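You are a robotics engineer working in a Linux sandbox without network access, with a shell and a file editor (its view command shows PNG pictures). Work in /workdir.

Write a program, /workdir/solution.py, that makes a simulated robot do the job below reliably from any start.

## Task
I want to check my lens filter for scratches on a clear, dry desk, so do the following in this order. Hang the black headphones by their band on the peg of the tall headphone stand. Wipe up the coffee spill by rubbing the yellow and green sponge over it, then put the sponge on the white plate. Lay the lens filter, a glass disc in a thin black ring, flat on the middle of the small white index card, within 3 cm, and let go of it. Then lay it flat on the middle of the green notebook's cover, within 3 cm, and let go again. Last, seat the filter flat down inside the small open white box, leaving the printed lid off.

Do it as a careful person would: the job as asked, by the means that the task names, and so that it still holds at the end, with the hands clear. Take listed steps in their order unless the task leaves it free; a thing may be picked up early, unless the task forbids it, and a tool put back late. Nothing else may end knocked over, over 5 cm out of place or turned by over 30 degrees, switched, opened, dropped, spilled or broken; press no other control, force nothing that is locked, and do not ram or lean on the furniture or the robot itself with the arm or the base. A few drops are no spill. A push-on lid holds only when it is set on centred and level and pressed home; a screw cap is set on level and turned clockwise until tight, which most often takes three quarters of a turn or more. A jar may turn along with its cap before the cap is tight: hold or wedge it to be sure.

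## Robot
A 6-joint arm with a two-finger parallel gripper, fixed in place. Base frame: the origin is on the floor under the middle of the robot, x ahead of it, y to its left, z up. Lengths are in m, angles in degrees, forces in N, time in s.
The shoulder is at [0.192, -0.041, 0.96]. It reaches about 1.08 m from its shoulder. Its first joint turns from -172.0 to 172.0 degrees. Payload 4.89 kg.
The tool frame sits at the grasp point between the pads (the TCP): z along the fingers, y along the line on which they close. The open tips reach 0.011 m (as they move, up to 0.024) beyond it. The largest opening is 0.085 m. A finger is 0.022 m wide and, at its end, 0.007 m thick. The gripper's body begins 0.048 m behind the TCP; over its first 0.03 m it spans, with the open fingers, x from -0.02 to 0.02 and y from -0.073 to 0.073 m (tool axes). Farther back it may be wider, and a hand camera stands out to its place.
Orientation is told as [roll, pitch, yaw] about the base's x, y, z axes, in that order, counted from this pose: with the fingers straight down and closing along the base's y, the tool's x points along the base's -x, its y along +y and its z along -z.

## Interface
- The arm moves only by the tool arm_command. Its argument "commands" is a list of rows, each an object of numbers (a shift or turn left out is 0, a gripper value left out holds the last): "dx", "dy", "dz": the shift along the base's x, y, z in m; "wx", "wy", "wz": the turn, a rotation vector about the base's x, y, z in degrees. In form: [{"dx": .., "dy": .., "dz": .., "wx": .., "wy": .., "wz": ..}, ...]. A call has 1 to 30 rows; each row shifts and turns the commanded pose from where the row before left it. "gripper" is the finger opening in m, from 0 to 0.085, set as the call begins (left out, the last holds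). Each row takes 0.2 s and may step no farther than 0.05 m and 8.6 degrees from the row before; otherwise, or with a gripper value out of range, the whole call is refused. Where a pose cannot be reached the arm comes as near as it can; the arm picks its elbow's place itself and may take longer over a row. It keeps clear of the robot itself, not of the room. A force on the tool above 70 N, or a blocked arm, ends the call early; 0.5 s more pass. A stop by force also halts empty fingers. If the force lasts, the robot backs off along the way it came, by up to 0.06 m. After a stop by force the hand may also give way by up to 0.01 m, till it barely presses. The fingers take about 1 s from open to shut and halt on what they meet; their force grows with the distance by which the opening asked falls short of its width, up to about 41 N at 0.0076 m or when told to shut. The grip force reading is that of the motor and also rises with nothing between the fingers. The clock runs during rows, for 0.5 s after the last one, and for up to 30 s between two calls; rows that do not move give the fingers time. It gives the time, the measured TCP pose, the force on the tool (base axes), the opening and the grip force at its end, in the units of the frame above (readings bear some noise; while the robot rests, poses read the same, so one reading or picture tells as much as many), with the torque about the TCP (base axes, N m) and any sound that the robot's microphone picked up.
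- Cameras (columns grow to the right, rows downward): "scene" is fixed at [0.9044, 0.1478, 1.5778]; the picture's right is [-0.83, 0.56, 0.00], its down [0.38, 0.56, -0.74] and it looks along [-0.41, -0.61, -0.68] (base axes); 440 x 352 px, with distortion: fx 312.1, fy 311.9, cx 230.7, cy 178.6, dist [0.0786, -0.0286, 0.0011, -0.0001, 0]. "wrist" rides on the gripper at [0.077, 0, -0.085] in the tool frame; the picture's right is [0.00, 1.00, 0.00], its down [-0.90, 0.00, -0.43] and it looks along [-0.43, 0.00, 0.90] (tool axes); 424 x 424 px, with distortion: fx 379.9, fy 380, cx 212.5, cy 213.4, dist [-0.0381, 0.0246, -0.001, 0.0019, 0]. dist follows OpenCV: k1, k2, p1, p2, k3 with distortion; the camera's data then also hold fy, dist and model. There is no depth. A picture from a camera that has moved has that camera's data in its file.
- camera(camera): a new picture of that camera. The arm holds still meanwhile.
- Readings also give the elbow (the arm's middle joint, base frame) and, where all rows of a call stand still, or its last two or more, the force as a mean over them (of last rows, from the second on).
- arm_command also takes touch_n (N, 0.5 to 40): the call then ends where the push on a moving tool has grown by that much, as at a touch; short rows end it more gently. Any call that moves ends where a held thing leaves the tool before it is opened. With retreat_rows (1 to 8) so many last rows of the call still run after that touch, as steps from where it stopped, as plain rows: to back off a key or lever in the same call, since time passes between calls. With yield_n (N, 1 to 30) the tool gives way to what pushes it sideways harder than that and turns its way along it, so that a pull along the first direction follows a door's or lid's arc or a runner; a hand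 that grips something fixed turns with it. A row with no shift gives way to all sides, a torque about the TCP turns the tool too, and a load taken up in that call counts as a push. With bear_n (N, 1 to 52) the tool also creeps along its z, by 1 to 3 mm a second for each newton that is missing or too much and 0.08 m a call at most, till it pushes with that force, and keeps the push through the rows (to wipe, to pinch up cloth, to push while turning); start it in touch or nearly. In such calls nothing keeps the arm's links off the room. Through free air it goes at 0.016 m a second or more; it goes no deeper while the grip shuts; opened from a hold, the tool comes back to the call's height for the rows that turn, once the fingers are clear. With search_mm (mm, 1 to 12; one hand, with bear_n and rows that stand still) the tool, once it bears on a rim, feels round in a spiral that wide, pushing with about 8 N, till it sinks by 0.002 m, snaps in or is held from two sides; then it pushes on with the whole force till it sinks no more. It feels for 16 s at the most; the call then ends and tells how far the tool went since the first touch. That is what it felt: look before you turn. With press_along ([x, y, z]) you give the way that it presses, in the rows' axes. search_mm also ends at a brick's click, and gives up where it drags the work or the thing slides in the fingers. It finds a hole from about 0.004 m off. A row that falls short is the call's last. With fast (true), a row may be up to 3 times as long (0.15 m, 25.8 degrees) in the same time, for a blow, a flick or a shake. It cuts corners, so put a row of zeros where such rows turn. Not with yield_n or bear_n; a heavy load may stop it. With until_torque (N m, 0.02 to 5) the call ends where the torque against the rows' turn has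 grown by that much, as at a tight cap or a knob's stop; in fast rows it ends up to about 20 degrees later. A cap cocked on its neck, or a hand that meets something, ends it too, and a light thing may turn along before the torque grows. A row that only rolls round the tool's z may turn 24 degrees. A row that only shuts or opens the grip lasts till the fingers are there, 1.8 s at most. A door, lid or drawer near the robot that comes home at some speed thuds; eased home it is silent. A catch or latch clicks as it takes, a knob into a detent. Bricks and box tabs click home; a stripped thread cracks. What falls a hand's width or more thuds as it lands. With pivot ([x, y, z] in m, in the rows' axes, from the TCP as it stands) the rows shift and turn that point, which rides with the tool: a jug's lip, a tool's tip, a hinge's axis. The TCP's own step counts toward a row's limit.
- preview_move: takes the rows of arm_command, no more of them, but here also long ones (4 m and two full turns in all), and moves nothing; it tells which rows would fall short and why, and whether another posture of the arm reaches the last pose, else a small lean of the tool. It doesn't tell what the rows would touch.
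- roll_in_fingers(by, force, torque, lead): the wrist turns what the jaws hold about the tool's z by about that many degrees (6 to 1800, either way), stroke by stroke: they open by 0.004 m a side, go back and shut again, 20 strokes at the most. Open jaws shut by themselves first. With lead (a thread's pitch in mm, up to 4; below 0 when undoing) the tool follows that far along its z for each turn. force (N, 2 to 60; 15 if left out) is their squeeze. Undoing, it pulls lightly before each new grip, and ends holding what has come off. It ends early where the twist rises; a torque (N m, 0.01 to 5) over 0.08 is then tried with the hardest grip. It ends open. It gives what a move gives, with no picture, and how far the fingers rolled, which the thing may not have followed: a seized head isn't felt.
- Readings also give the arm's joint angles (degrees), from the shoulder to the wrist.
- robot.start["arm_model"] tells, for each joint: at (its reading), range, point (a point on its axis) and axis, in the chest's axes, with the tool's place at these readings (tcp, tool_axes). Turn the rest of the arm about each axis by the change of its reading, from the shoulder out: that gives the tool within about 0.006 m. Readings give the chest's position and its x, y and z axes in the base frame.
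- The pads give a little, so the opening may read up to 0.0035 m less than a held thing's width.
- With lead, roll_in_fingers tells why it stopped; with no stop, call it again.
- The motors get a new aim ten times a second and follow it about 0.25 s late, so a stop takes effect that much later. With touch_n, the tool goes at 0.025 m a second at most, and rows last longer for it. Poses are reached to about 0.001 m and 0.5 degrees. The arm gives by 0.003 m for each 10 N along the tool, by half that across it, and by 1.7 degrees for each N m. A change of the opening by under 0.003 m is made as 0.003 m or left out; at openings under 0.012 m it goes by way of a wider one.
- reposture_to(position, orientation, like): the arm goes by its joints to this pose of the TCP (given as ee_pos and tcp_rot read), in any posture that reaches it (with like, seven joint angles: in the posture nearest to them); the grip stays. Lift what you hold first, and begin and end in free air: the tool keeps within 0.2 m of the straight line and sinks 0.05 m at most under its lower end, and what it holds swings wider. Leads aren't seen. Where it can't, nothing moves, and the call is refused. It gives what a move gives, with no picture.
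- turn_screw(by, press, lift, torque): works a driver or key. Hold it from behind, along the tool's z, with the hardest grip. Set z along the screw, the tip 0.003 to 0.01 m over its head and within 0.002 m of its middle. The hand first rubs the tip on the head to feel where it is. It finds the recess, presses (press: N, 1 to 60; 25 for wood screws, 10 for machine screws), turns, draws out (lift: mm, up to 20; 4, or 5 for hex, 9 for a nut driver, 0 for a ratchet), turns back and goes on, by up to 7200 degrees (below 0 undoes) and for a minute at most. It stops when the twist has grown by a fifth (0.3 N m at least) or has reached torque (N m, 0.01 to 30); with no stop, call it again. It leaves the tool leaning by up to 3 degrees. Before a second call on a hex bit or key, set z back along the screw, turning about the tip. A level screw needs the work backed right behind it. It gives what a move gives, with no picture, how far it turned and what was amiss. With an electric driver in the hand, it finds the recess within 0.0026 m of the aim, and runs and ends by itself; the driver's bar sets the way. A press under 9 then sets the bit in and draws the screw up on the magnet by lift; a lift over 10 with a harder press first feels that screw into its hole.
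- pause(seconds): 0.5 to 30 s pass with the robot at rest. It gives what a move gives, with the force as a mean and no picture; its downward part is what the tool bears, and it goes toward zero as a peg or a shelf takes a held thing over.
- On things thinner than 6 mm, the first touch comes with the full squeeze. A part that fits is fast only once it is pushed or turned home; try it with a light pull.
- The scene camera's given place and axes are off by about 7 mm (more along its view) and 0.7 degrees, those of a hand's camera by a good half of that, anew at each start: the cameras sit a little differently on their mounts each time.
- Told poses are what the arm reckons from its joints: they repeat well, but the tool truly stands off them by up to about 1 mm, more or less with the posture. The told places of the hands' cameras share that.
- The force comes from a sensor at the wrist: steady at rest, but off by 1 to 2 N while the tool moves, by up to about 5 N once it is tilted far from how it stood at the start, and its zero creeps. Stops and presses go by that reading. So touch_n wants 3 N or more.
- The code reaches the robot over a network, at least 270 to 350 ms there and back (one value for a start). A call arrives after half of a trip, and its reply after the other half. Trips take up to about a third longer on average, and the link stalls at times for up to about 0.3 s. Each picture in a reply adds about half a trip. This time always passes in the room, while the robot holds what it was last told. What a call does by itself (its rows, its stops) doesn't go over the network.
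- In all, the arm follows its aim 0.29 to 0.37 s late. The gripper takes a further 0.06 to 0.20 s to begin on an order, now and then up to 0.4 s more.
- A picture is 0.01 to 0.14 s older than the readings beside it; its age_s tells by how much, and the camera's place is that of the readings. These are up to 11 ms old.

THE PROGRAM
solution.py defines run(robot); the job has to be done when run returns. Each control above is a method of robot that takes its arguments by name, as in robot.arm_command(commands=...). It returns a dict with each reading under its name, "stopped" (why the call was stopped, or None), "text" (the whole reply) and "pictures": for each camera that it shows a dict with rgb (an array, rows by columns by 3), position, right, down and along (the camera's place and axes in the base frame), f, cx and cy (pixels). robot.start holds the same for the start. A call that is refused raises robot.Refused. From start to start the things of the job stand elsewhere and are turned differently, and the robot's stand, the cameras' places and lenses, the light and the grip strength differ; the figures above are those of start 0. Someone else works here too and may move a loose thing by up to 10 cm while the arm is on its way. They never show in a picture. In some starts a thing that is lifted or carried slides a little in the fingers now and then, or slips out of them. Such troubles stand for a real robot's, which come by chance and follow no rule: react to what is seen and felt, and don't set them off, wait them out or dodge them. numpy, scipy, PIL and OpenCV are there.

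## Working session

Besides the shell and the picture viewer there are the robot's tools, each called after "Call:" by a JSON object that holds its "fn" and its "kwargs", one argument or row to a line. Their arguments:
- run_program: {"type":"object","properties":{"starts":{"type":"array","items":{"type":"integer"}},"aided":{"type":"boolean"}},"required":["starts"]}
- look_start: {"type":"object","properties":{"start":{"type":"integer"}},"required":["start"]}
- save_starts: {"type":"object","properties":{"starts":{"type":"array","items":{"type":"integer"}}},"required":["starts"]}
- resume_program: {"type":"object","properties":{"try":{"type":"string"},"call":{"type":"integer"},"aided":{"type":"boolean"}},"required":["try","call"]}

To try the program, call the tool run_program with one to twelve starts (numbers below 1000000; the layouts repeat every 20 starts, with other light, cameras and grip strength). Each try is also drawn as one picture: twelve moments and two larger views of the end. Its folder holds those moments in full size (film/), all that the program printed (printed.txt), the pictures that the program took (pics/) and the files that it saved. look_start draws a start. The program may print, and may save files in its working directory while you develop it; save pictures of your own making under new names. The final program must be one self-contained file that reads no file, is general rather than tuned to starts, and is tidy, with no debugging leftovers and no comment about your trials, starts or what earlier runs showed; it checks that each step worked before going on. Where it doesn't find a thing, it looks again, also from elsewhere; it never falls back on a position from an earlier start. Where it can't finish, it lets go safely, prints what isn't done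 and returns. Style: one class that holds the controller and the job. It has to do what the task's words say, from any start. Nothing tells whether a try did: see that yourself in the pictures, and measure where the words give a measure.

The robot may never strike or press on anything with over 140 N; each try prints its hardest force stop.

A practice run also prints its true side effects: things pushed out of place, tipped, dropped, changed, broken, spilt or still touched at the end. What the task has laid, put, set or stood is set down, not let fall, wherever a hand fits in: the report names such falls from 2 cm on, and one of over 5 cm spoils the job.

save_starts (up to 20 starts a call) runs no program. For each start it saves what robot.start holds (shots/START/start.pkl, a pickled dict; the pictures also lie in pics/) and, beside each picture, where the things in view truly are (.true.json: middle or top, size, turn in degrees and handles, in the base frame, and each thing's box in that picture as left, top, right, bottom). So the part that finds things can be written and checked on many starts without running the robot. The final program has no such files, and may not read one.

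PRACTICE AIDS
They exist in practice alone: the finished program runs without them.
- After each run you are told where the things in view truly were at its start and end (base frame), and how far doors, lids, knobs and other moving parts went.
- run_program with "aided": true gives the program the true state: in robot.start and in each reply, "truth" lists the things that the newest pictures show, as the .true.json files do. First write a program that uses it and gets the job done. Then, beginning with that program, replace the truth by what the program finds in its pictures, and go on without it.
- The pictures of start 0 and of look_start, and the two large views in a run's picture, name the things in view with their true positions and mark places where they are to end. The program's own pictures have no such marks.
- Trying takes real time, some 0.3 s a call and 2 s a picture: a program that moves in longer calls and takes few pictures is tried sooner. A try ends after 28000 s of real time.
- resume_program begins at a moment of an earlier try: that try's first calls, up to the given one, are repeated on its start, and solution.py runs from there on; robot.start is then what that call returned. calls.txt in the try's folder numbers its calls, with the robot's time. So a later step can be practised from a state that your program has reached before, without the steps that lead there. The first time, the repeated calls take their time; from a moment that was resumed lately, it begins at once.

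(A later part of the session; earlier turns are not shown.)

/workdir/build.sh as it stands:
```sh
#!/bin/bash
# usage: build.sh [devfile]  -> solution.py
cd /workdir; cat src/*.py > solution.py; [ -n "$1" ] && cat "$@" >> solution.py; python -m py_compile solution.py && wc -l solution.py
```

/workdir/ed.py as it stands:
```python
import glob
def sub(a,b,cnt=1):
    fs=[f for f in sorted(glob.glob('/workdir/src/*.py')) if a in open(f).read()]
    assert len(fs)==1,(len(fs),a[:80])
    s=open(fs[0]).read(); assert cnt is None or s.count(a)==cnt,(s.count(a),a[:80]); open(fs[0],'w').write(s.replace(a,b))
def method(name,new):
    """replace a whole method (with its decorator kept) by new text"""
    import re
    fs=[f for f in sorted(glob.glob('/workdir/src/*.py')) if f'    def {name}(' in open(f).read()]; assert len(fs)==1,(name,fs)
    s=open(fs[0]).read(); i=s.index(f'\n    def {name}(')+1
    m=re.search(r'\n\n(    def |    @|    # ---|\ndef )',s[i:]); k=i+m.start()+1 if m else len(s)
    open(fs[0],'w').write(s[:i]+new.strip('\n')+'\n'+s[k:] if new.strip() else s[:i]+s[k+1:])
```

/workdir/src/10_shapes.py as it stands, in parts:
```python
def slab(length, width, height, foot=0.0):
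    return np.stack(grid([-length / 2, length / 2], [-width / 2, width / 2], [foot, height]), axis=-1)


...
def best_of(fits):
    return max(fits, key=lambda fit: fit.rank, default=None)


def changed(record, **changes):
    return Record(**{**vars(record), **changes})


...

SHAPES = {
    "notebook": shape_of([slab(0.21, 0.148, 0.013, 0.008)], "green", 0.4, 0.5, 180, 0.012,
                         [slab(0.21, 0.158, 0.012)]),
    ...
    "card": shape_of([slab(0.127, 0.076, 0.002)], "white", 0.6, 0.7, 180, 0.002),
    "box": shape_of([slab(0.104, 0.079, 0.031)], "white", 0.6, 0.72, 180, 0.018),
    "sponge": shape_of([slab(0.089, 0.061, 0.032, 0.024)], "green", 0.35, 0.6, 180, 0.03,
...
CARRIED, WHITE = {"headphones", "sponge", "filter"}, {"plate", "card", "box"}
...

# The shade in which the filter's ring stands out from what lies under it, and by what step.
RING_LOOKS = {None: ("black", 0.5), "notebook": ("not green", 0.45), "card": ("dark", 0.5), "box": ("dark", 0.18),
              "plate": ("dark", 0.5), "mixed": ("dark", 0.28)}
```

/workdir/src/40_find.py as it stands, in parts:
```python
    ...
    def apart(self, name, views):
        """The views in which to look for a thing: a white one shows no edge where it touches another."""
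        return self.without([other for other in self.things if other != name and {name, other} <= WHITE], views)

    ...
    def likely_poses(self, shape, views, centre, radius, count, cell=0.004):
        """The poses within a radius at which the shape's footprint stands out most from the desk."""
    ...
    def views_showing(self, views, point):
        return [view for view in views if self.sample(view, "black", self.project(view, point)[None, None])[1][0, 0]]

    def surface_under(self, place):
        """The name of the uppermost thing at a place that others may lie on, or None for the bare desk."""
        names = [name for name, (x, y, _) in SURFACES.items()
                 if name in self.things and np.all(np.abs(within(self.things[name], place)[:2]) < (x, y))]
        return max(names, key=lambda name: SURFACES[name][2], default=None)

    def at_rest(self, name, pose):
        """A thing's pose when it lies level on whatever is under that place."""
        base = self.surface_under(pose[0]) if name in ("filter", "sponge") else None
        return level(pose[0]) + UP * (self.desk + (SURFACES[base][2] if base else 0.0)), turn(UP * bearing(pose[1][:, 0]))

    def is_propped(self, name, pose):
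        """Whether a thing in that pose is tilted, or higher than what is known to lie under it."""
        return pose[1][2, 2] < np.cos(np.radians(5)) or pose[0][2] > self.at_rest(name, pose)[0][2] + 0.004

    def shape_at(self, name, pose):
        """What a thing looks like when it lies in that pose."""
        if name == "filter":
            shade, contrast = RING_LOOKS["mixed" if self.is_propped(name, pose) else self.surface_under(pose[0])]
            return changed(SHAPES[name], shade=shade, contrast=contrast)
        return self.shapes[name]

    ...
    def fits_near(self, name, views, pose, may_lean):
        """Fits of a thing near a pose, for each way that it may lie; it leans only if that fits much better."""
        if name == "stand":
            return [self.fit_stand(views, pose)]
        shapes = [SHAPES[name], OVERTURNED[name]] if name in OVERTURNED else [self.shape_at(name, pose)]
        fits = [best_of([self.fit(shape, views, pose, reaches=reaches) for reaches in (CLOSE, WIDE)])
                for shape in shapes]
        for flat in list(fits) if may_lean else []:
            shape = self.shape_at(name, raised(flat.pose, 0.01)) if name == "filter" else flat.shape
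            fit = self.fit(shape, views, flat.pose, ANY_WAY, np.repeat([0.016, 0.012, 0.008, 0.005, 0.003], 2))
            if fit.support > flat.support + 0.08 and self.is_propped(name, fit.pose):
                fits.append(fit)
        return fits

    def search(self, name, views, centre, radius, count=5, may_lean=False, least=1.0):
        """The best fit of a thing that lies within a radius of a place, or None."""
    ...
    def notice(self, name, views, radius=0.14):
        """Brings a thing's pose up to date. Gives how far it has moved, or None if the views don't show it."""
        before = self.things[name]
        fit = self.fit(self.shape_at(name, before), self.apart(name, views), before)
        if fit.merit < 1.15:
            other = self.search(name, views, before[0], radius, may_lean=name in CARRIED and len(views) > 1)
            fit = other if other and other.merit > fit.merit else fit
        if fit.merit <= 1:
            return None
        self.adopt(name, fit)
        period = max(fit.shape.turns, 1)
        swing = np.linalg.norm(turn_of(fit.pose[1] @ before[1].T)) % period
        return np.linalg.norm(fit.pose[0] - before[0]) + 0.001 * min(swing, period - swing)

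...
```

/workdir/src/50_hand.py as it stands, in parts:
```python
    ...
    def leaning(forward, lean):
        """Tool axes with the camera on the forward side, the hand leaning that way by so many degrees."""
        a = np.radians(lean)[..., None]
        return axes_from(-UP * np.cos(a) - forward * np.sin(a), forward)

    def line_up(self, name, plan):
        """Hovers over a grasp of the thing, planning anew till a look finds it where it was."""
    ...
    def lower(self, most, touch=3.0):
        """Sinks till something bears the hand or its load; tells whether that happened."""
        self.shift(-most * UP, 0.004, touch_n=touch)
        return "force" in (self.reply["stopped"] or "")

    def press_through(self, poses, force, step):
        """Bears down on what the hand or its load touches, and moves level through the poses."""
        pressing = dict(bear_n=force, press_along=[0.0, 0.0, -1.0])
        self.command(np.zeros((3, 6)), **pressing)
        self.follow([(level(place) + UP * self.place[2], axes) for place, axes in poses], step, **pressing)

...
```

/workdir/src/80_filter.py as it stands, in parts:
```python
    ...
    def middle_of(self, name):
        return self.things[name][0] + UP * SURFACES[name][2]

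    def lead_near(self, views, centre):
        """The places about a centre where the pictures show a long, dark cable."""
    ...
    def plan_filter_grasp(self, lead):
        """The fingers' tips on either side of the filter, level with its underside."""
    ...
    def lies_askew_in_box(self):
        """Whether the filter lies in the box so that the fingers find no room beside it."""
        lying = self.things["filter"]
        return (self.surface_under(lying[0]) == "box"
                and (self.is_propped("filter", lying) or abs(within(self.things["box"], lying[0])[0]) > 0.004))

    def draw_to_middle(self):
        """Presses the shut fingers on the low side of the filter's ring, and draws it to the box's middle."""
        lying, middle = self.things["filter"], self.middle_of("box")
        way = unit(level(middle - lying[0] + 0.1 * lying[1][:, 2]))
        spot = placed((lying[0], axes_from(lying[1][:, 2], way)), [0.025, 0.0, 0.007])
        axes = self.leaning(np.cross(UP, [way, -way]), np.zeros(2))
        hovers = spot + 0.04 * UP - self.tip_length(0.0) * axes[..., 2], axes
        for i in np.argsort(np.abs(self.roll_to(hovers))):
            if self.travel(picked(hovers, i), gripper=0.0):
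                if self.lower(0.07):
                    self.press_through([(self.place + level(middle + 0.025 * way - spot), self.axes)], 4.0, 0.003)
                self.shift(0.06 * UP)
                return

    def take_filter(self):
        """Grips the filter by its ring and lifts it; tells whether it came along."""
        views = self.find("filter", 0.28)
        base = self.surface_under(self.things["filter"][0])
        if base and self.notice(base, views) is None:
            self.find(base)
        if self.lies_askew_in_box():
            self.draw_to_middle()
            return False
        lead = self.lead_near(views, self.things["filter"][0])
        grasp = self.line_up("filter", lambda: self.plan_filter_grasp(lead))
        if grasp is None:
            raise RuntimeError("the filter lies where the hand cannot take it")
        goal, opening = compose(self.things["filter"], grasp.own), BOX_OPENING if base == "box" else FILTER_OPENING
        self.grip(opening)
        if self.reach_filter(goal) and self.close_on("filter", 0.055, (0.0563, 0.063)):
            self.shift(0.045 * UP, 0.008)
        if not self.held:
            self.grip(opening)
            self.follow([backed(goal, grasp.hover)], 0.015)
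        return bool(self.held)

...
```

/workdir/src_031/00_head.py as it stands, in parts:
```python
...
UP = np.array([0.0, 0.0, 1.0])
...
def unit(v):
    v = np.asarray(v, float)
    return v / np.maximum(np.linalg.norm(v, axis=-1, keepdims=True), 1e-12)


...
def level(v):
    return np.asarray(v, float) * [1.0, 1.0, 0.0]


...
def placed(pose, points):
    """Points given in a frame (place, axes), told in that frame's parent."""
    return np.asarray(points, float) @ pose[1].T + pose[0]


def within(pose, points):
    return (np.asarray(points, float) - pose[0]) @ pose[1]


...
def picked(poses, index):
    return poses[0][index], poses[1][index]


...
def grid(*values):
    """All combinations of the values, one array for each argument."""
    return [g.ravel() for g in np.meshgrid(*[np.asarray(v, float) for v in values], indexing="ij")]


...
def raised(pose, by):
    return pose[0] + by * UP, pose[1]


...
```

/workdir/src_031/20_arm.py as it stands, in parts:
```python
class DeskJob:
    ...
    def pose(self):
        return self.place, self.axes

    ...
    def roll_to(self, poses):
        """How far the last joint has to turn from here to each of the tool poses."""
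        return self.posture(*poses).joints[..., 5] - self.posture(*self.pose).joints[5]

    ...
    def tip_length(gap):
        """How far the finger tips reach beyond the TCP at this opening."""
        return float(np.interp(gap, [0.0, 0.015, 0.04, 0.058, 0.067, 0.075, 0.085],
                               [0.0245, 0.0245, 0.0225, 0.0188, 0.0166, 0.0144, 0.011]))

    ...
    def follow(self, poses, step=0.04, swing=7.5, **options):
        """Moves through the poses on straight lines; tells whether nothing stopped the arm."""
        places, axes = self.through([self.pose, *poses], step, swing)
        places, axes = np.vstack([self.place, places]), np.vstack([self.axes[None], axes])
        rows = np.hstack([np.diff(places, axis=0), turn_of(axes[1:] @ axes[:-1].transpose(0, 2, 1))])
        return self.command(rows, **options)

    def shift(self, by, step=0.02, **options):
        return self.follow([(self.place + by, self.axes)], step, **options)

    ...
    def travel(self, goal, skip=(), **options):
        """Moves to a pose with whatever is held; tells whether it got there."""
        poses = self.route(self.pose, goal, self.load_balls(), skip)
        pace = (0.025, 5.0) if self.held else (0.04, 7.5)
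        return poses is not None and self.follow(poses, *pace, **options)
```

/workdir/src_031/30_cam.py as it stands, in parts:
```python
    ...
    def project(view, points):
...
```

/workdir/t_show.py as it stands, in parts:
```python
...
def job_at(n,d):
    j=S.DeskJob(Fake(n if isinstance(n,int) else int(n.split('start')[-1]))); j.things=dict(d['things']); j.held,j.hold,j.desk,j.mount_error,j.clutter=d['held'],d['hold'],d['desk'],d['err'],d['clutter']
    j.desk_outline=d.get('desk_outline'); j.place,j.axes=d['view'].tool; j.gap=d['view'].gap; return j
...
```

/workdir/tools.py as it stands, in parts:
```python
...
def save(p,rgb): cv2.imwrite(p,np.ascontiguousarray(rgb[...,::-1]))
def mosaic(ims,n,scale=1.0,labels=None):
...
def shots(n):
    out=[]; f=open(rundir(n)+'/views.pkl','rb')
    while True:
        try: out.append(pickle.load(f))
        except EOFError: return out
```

```bash
cd /workdir && ./build.sh >/dev/null; grep -n "PIC\|TELL" runs/032_start321/log.txt | sed -n '18,60p' | cut -c1-90 | tail -34
```

```text
94:PIC 25 close_on<take_filter<move_filter<_work<run<<module>
99:PIC 26 lay_filter<move_filter<_work<run<<module><_run_code
107:PIC 27 look_at<find<filter_lies_on<move_filter<_work
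110:PIC 28 _tell<_work<run<<module><_run_code<_run_module_as_main
111:TELL done 63s true off [0. 0. 3.] tilt 0 box [0.415, -0.523, 0.764] 132.0
113:PIC 29 look_at<find<take_filter<_work<run
115:PIC 30 look_at<find<take_filter<_work<run
119:PIC 31 line_up<take_filter<_work<run<<module><_run_code
126:PIC 32 close_on<take_filter<_work<run<<module><_run_code
133:PIC 33 _tell<_work<run<<module><_run_code<_run_module_as_main
134:TELL dropped true off [17. 13. 18.] tilt 30 box [0.414, -0.524, 0.764] 132.0
136:PIC 34 look_at<find<free_place_on<move_filter<_work
139:PIC 35 look_at<find<take_filter<move_filter<_work
141:PIC 36 look_at<find<take_filter<move_filter<_work
145:PIC 37 look_at<find<take_filter<move_filter<_work
156:PIC 38 look_at<find<free_place_on<move_filter<_work
159:PIC 39 look_at<find<take_filter<move_filter<_work
161:PIC 40 look_at<find<take_filter<move_filter<_work
171:PIC 41 look_at<find<free_place_on<move_filter<_work
174:PIC 42 look_at<find<take_filter<move_filter<_work
176:PIC 43 look_at<find<take_filter<move_filter<_work
180:PIC 44 look_at<find<take_filter<move_filter<_work
184:PIC 45 look_at<find<take_filter<move_filter<_work
188:PIC 46 look_out<survey<find<take_filter<move_filter
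190:PIC 47 look_out<survey<find<take_filter<move_filter
192:PIC 48 look_out<survey<find<take_filter<move_filter
194:PIC 49 look_out<survey<find<take_filter<move_filter
196:PIC 50 look_out<survey<find<take_filter<move_filter
198:PIC 51 look_out<survey<find<take_filter<move_filter
200:PIC 52 look_out<survey<find<take_filter<move_filter
202:PIC 53 look_out<survey<find<take_filter<move_filter
204:PIC 54 look_out<survey<find<take_filter<move_filter
219:PIC 55 _tell<_work<run<<module><_run_code<_run_module_as_main
220:TELL FAILED the filter can no longer be seen true off [15.  5.  3.] tilt 0 box [0.417,
```

```bash
cd /workdir && cat > t_crop2.py <<'E'
import sys; from t_show import *
ims=[];L=[]
for a in sys.argv[2:]:
    n,idx=a.split(':'); D=shots('/workdir/runs/'+n)
    for k in map(int,idx.split(',')):
        d=D[k]; j=job_at(n,d); v=d['view']; c=np.int32(j.project(v,j.things[sys.argv[1]][0]+[0,0,.01])); r=int(.085*380/np.linalg.norm(v.place-j.things[sys.argv[1]][0]))
        im=cv2.copyMakeBorder(v.rgb,400,400,400,400,0)[c[1]+400-r:c[1]+400+r,c[0]+400-r:c[0]+400+r]
        ims.append(cv2.resize(im,(280,280),interpolation=cv2.INTER_CUBIC)); L.append(f'{n[-3:]}:{k}')
save('tmp/a.png',mosaic(ims,4,1.0,L))
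E
python t_crop2.py box 032_start321:19,20,21,23,35,36,37,41,42,43,44,45
```

```text
(no output)
```

View /workdir/tmp/a.png

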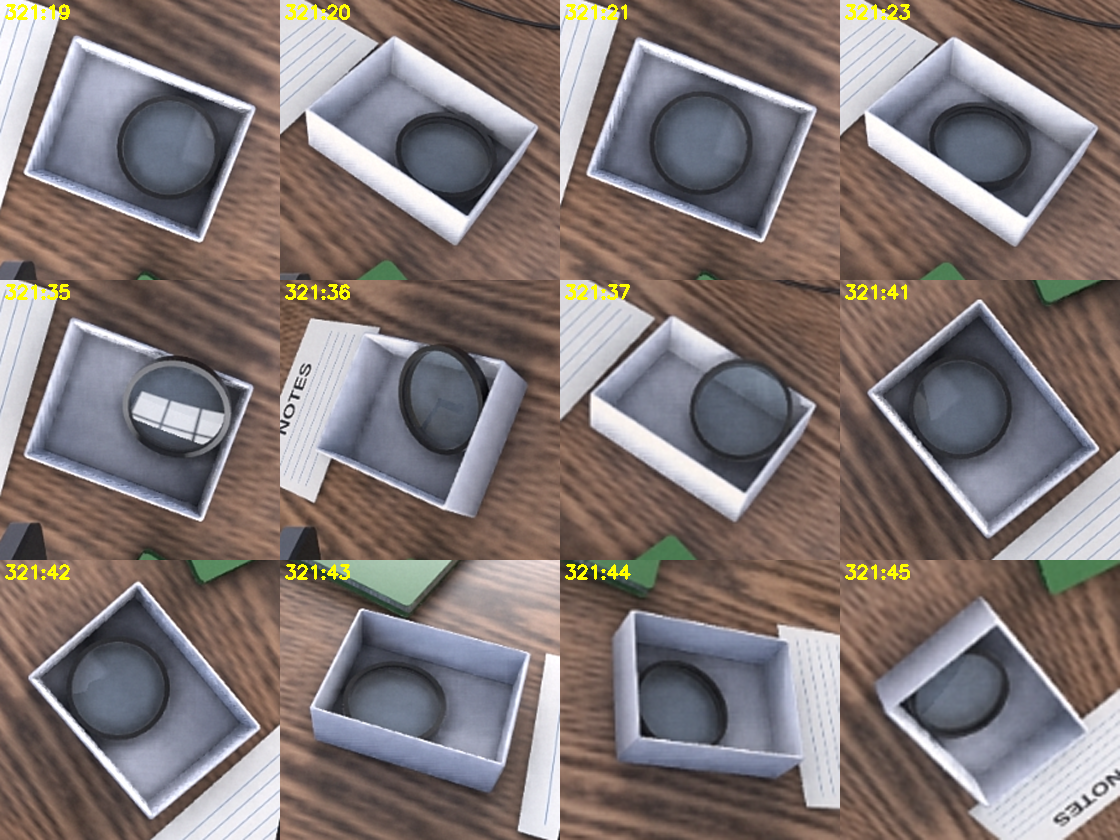

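```bash
cd /workdir && python - <<'E'
from ed import *
method('draw_to_middle','''
    def nudge_filter(self):
        """With the fingers shut, pushes the filter off the box's rim, or draws it to the middle by its ring."""
        lying, middle = self.things["filter"], self.middle_of("box")
        propped, way = self.is_propped("filter", lying), unit(level(middle - lying[0] + 0.1 * lying[1][:, 2]))
        tips = level(lying[0] + way * (-0.046 if propped else 0.025)) + UP * (self.desk + BOX_HEIGHT + 0.0025)
        axes = self.leaning(np.cross(UP, [way, -way]), np.zeros(2))
        starts = tips - self.tip_length(0.0) * axes[..., 2], axes
        for start in [picked(starts, i) for i in np.argsort(np.abs(self.roll_to(starts)))]:
            if self.travel(raised(start, 0.035), gripper=0.0):
                if propped:
                    self.follow([start, (start[0] + 0.045 * way, start[1])], 0.004, touch_n=5)
                elif self.lower(0.07):
                    self.press_through([(self.place + middle - lying[0], self.axes)], 4.0, 0.003)
                self.shift(0.06 * UP)
                return
''')
sub('''        if self.lies_askew_in_box():
            self.draw_to_middle()
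            return False
        lead = self.lead_near(views, self.things["filter"][0])
        grasp = self.line_up("filter", lambda: self.plan_filter_grasp(lead))
''','''        lead = self.lead_near(views, self.things["filter"][0])
        grasp = self.line_up("filter", lambda: None if self.lies_askew_in_box() else self.plan_filter_grasp(lead))
        if self.lies_askew_in_box():
            self.nudge_filter()
            return False
''')
sub('''lying[0])[0]) > 0.004))''','''lying[0])[0]) > 0.006))''')
sub('''SHAPES = {
    "notebook"''','''BOX_HEIGHT = 0.031
SHAPES = {
    "notebook"''')
sub('''slab(0.104, 0.079, 0.031)''','''slab(0.104, 0.079, BOX_HEIGHT)''')
sub('''# The shade in which the filter's ring stands out from what lies under it, and by what step.
RING_LOOKS = {None: ("black", 0.5), "notebook": ("not green", 0.45), "card": ("dark", 0.5), "box": ("dark", 0.18),
              "plate": ("dark", 0.5), "mixed": ("dark", 0.28)}''','''# The shade in which the filter's ring stands out from what lies under it, by what step, and how much of it.
RING_LOOKS = {None: ("black", 0.5, 0.7), "notebook": ("not green", 0.45, 0.7), "card": ("dark", 0.5, 0.7),
              "box": ("dark", 0.18, 0.5), "plate": ("dark", 0.5, 0.7), "mixed": ("dark", 0.28, 0.7)}''')
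sub('''            shade, contrast = RING_LOOKS["mixed" if self.is_propped(name, pose) else self.surface_under(pose[0])]
            return changed(SHAPES[name], shade=shade, contrast=contrast)''','''            base = "mixed" if self.is_propped(name, pose) else self.surface_under(pose[0])
            return changed(SHAPES[name], **dict(zip(("shade", "contrast", "least"), RING_LOOKS[base])))''')
sub('''        if fit.merit < 1.15:
            other = self.search(name, views, before[0], radius, may_lean=name in CARRIED and len(views) > 1)
            fit = other if other and other.merit > fit.merit else fit
''','''        may_lean = name in CARRIED and len(views) > 1
        if fit.merit < 1.15 or (name == "filter" and fit.support < 0.8) or (may_lean and self.is_propped(name, before)):
            other = self.search(name, views, before[0], radius, may_lean=may_lean)
            fit = other if other and (other.rank > fit.rank or fit.merit <= 1) else fit
''')
E
./build.sh; cat > t_box.py <<'E'
import sys,glob; from t_show import *
for dr in sorted(glob.glob('/workdir/runs/'+sys.argv[1])):
    D=shots(dr); out=[]
    for k in range(1,len(D)):
        a,b=D[k-1],D[k]
        if 'find<take_filter' in a['who'] and 'find<take_filter' in b['who'] and 'find<take_filter' not in D[k-2]['who'] and 'survey' not in b['who']:
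            T={t['name']:t for t in b['truth']}; f=T.get('lens filter')
            if not f: continue
            j=job_at(dr,b); V=[a['view'],b['view']]
            for v in V: v.maps={}
            r=j.notice('filter',V); p=j.things['filter']; c=S.placed(p,[0,0,.0035]); fit=j.fit(j.shape_at('filter',p),V,p,reaches=(.003,))
            tilt=np.degrees(np.arccos(min(1,p[1][2,2])))
            out.append(f"{k}:"+('NONE' if r is None else f"{np.linalg.norm(c-f['centre'])*1000:.0f}mm t{tilt:.0f}/{f['tilt']} s{fit.support:.2f}"))
    print(dr[-3:],' | '.join(out),flush=True)
E
python t_box.py '032_*'
```

```text
1693 solution.py
303 14:1mm t0/0 s0.98 | 20:2mm t32/32 s0.87 | 23:1mm t30/29 s0.88 | 26:2mm t28/28 s0.86 | 29:1mm t0/0 s0.76 | 32:1mm t0/0 s0.75 | 39:2mm t0/0 s0.86 | 45:NONE | 50:1mm t27/28 s0.89 | 53:1mm t27/27 s0.90 | 56:1mm t26/27 s0.92 | 59:3mm t27/27 s0.87 | 62:1mm t0/0 s0.69 | 65:NONE | 74:1mm t0/0 s0.85 | 80:1mm t40/40 s0.96 | 83:0mm t33/32 s0.96 | 86:1mm t29/29 s0.97 | 89:1mm t0/0 s0.78 | 92:1mm t0/0 s0.86
305 14:1mm t0/0 s0.97 | 20:1mm t0/0 s0.68 | 24:1mm t0/0 s0.88 | 31:1mm t0/0 s0.81 | 37:1mm t4/0 s0.95 | 40:0mm t32/31 s0.88 | 43:2mm t32/31 s0.90 | 46:1mm t31/30 s0.89 | 49:1mm t30/30 s0.91 | 52:1mm t30/29 s0.90 | 55:1mm t30/29 s0.90
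317 14:1mm t0/0 s0.96 | 20:1mm t36/35 s0.88 | 23:3mm t36/32 s0.87 | 26:2mm t31/31 s0.81 | 29:2mm t31/29 s0.78 | 32:1mm t28/28 s0.79 | 35:2mm t28/28 s0.78 | 38:NONE | 56:2mm t0/0 s0.88 | 62:2mm t28/29 s0.83 | 65:4mm t26/28 s0.82 | 68:2mm t0/0 s0.69 | 71:5mm t0/0 s0.56
318 14:2mm t0/3 s0.89 | 20:1mm t32/33 s0.96 | 23:1mm t30/29 s0.94 | 26:2mm t28/28 s0.92 | 29:1mm t0/0 s0.82 | 32:1mm t0/0 s0.83 | 39:1mm t0/0 s0.95 | 45:1mm t34/34 s0.93 | 48:1mm t34/33 s0.96 | 51:1mm t32/31 s0.97 | 54:1mm t31/30 s0.96 | 57:1mm t30/30 s0.97 | 60:1mm t30/29 s0.96 | 63:1mm t29/29 s0.97
320 14:1mm t0/0 s0.91 | 20:1mm t36/35 s0.96 | 23:1mm t33/32 s0.94 | 26:0mm t32/31 s0.95 | 29:0mm t31/30 s0.93 | 32:2mm t31/29 s0.92 | 35:0mm t29/28 s0.91 | 38:1mm t28/28 s0.93
321 14:1mm t0/0 s0.88 | 20:2mm t0/0 s0.71 | 23:0mm t0/0 s0.87 | 30:1mm t0/0 s0.97 | 36:15mm t0/30 s0.61 | 40:4mm t26/28 s0.83 | 43:16mm t0/0 s0.52
```

```bash
cd /workdir && cat > t_box2.py <<'E'
import sys,glob; from t_show import *
for a in sys.argv[1:]:
    n,k=a.split(':'); k=int(k); dr='/workdir/runs/'+n; D=shots(dr); a,b=D[k-1],D[k]
    f={t['name']:t for t in b['truth']}['lens filter']; j=job_at(dr,b); V=[a['view'],b['view']]
    for v in V: v.maps={}
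    c=np.array(f['centre']); print(n,k,'true',S.within(j.things['box'],c).round(3),f['tilt'],'prior',S.within(j.things['box'],j.things['filter'][0]).round(3))
    C=j.likely_poses(S.SHAPES['filter'],V,S.level(j.things['filter'][0])+S.UP*j.desk,.14,5)
    for pose in C+[(c,np.eye(3))]:
        pose=j.at_rest('filter',pose)
        if np.linalg.norm(pose[0]-c)>.06: continue
        F=j.fits_near('filter',j.views_showing(V,pose[0]),pose,True)
        print('   ',(S.level(pose[0]-c)*1000).round()[:2],[(round(np.linalg.norm(S.placed(x.pose,[0,0,.0035])-c)*1000),round(np.degrees(np.arccos(min(1,x.pose[1][2,2])))),round(x.support,2)) for x in F])
E
python t_box2.py 032_start303:45 032_start303:65 032_start317:38 032_start321:36 032_start321:43 032_start317:71 | sed 's/np.float64//g'; python t_crop2.py box 032_start303:44,45,64,65 032_start317:37,38,70,71
```

```text
032_start303 45 true [ 0.032 -0.012  0.034] 0 prior [ 0.032 -0.015  0.004]
    [ 14. -34.] [(47, 0, np.float32(0.18)), (47, 7, np.float32(0.29))]
    [-22.  10.] [(36, 0, np.float32(0.37))]
    [0. 0.] [(26, 0, np.float32(0.49)), (2, 1, np.float32(0.92))]
032_start303 65 true [0.    0.001 0.007] 0 prior [ 0.019 -0.005  0.004]
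    [ 31. -24.] [(38, 0, np.float32(0.25)), (43, 20, np.float32(0.34))]
    [-5. 32.] [(24, 0, np.float32(0.36))]
    [0. 0.] [(1, 0, np.float32(0.87))]
032_start317 38 true [ 0.012 -0.005  0.006] 0 prior [ 0.015 -0.011  0.016]
    [-2. 30.] [(23, 0, np.float32(0.47))]
    [0. 0.] [(2, 0, np.float32(0.79))]
032_start321 36 true [0.016 0.014 0.022] 30 prior [0.017 0.013 0.004]
    [-28. -19.] [(38, 0, np.float32(0.18)), (43, 14, np.float32(0.29))]
    [28. 29.] [(43, 0, np.float32(0.45))]
    [0. 0.] [(15, 0, np.float32(0.58)), (7, 29, np.float32(0.87))]
032_start321 43 true [0.014 0.006 0.007] 0 prior [0.022 0.013 0.018]
    [ 6. 21.] [(16, 0, np.float32(0.52)), (17, 15, np.float32(0.66))]
    [0. 0.] [(1, 0, np.float32(0.63))]
032_start317 71 true [0.014 0.002 0.006] 0 prior [0.018 0.005 0.004]
    [-3.  9.] [(5, 0, np.float32(0.55)), (10, 4, np.float32(0.63))]
    [0. 0.] [(2, 0, np.float32(0.69))]
```

View /workdir/tmp/a.png

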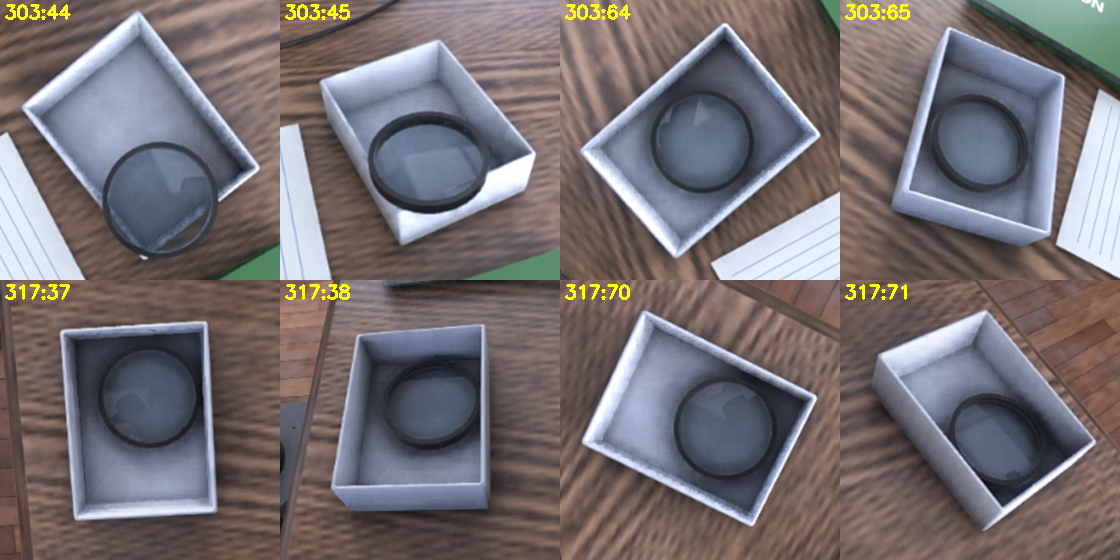

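```bash
cd /workdir && python - <<'E'
from ed import *
method('search','''
    def search(self, name, views, centre, radius, count=5, may_lean=False, least=1.0):
        """The best fit of a thing that lies within a radius of a place, or None.

        In the box's shadow the filter hardly stands out, so it is tried all over the box.
        """
        fits, views = [], self.apart(name, views)
        poses = self.likely_poses(SHAPES[name], views, level(centre) + UP * self.desk, radius, count)
        if name == "filter" and "box" in self.things:
            places = placed(self.things["box"], np.transpose(grid(np.linspace(-0.03, 0.03, 5), [-0.014, 0, 0.014], [0])))
            poses += [(place, np.eye(3)) for place in places if np.linalg.norm(level(place - centre)) < radius]
        for pose in [self.at_rest(name, pose) for pose in poses]:
            fits += self.fits_near(name, self.views_showing(views, pose[0]), pose, may_lean)
            if any(fit.seen > 0.8 and fit.support > 0.92 for fit in fits):
                break
        return best_of([fit for fit in fits if fit.merit > least])
''')
E
./build.sh; cat > t_box3.py <<'E'
import sys,glob; from t_show import *
for dr in sorted(glob.glob('/workdir/runs/029_*'))+sorted(glob.glob('/workdir/runs/015_*')):
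    D=shots(dr); K=[d for d in D if 'find<free_place_on' in d['who']]
    d=K[-1]; j=job_at(dr,d); v=d['view']; v.maps={}
    f=j.search('filter',[v],j.things['box'][0],.05,least=0.01)
    W=[x['view'] for x in D[:9]]
    for w in W: w.maps={}
    g=j.search('filter',W,j.things['box'][0],.05,least=0.01)
    print(dr[-3:],f and round(f.support,2),g and round(g.support,2),end=' | ',flush=True)
E
export OMP_NUM_THREADS=1; python t_box3.py > tmp/o.txt & python t_box.py '032_*'; wait; cat tmp/o.txt
```

```text
1699 solution.py
303 14:1mm t0/0 s0.98 | 20:2mm t32/32 s0.87 | 23:1mm t30/29 s0.88 | 26:2mm t28/28 s0.86 | 29:1mm t0/0 s0.77 | 32:1mm t0/0 s0.76 | 39:2mm t0/0 s0.86 | 45:2mm t1/0 s0.92 | 50:1mm t27/28 s0.90 | 53:1mm t26/27 s0.90 | 56:1mm t26/27 s0.92 | 59:3mm t27/27 s0.87 | 62:10mm t19/0 s0.75 | 65:1mm t0/0 s0.87 | 74:1mm t0/0 s0.85 | 80:1mm t40/40 s0.96 | 83:0mm t33/32 s0.96 | 86:1mm t29/29 s0.97 | 89:1mm t0/0 s0.77 | 92:1mm t0/0 s0.86
305 14:1mm t0/0 s0.97 | 20:10mm t17/0 s0.75 | 24:1mm t0/0 s0.89 | 31:1mm t0/0 s0.81 | 37:1mm t4/0 s0.95 | 40:0mm t32/31 s0.89 | 43:2mm t32/31 s0.90 | 46:1mm t32/30 s0.89 | 49:1mm t30/30 s0.92 | 52:1mm t30/29 s0.90 | 55:1mm t30/29 s0.90
317 14:1mm t0/0 s0.96 | 20:1mm t36/35 s0.88 | 23:3mm t36/32 s0.87 | 26:2mm t31/31 s0.82 | 29:2mm t30/29 s0.78 | 32:1mm t28/28 s0.79 | 35:2mm t26/28 s0.79 | 38:2mm t0/0 s0.79 | 56:2mm t0/0 s0.88 | 62:2mm t28/29 s0.84 | 65:4mm t26/28 s0.82 | 68:12mm t19/0 s0.76 | 71:3mm t0/0 s0.69
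318 14:2mm t0/3 s0.89 | 20:1mm t32/33 s0.96 | 23:1mm t30/29 s0.94 | 26:2mm t28/28 s0.92 | 29:1mm t0/0 s0.81 | 32:1mm t0/0 s0.83 | 39:1mm t0/0 s0.95 | 45:1mm t34/34 s0.93 | 48:1mm t34/33 s0.96 | 51:1mm t32/31 s0.97 | 54:1mm t31/30 s0.96 | 57:1mm t30/30 s0.97 | 60:1mm t30/29 s0.96 | 63:1mm t29/29 s0.97
320 14:1mm t0/0 s0.91 | 20:1mm t36/35 s0.96 | 23:1mm t33/32 s0.94 | 26:0mm t32/31 s0.95 | 29:0mm t31/30 s0.93 | 32:2mm t31/29 s0.92 | 35:0mm t29/28 s0.92 | 38:1mm t28/28 s0.93
321 14:1mm t0/0 s0.88 | 20:2mm t0/0 s0.72 | 23:0mm t0/0 s0.87 | 30:1mm t0/0 s0.97 | 36:7mm t29/30 s0.89 | 40:4mm t28/28 s0.86 | 43:1mm t0/0 s0.63
101 0.46 0.25 | 119 0.38 0.25 | 124 0.43 0.31 | 202 0.45 0.31 | 211 0.44 0.26 | 220 0.48 0.31 | 238 0.45 0.26 | 244 0.46 0.26 | 249 0.45 0.36 | 250 0.45 0.26 | 279 0.47 0.3 | 307 0.44 0.33 | 100 0.45 0.25 | 103 0.45 0.22 | 104 0.43 0.31 | 105 0.43 0.29 | 106 0.45 0.3 | 107 0.45 0.3 | 108 0.46 0.32 | 109 0.45 0.29 | 111 0.46 0.29 | 112 0.44 0.27 | 
```

```bash
cd /workdir && sed -i 's/"box": ("dark", 0.18, 0.5)/"box": ("dark", 0.18, 0.55)/' src/10_shapes.py && ./build.sh && sed -i 's/ s{fit.support:.2f}")/ s{fit.support:.2f}"+(f" top{(S.placed(p,S.SHAPES[chr(102)+chr(105)+chr(108)+chr(116)+chr(101)+chr(114)].parts[0])[:,2].max()-j.desk)*1000:.0f}" if tilt>3 else ""))/' t_box.py && export OMP_NUM_THREADS=1; python t_box.py '032_start30*' & python t_box.py '032_start317' ; wait
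```

```text
1699 solution.py
317 14:1mm t0/0 s0.96 | 20:1mm t36/35 s0.88 top44 | 23:3mm t36/32 s0.87 top40 | 26:2mm t31/31 s0.82 top40 | 29:2mm t30/29 s0.78 top38 | 32:1mm t28/28 s0.79 top37 | 35:2mm t26/28 s0.79 top36 | 38:2mm t0/0 s0.79 | 56:2mm t0/0 s0.88 | 62:2mm t28/29 s0.84 top39 | 65:4mm t26/28 s0.82 top39 | 68:12mm t19/0 s0.76 top30 | 71:3mm t0/0 s0.69
303 14:1mm t0/0 s0.98 | 20:2mm t32/32 s0.87 top42 | 23:1mm t30/29 s0.88 top40 | 26:2mm t28/28 s0.86 top39 | 29:1mm t0/0 s0.77 | 32:1mm t0/0 s0.76 | 39:2mm t0/0 s0.86 | 45:2mm t1/0 s0.92 | 50:1mm t27/28 s0.90 top37 | 53:1mm t26/27 s0.90 top37 | 56:1mm t26/27 s0.92 top36 | 59:3mm t27/27 s0.87 top34 | 62:10mm t19/0 s0.75 top29 | 65:1mm t0/0 s0.87 | 74:1mm t0/0 s0.85 | 80:1mm t40/40 s0.96 top47 | 83:0mm t33/32 s0.96 top42 | 86:1mm t29/29 s0.97 top39 | 89:1mm t0/0 s0.77 | 92:1mm t0/0 s0.86
305 14:1mm t0/0 s0.97 | 20:10mm t17/0 s0.75 top29 | 24:1mm t0/0 s0.89 | 31:1mm t0/0 s0.81 | 37:1mm t4/0 s0.95 top38 | 40:0mm t32/31 s0.89 top42 | 43:2mm t32/31 s0.90 top39 | 46:1mm t32/30 s0.89 top41 | 49:1mm t30/30 s0.92 top39 | 52:1mm t30/29 s0.90 top40 | 55:1mm t30/29 s0.90 top39
```

```bash
cd /workdir && python - <<'E'
from ed import *
sub('''        """Fits of a thing near a pose, for each way that it may lie; it leans only if that fits much better."""''',
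'''        """Fits of a thing near a pose, for each way that it may lie.

        It leans only if that fits much better, and in the box only if it reaches up to the rim.
        """''')
sub('''            if fit.support > flat.support + 0.08 and self.is_propped(name, fit.pose):
''','''            sunk = (self.surface_under(fit.pose[0]) == "box"
                    and placed(fit.pose, shape.skin)[:, 2].max() < self.desk + BOX_HEIGHT + 0.001)
            if fit.support > flat.support + 0.08 and self.is_propped(name, fit.pose) and not sunk:
''')
E
./build.sh dev.py boxdrop.py
```

```text
1782 solution.py
```

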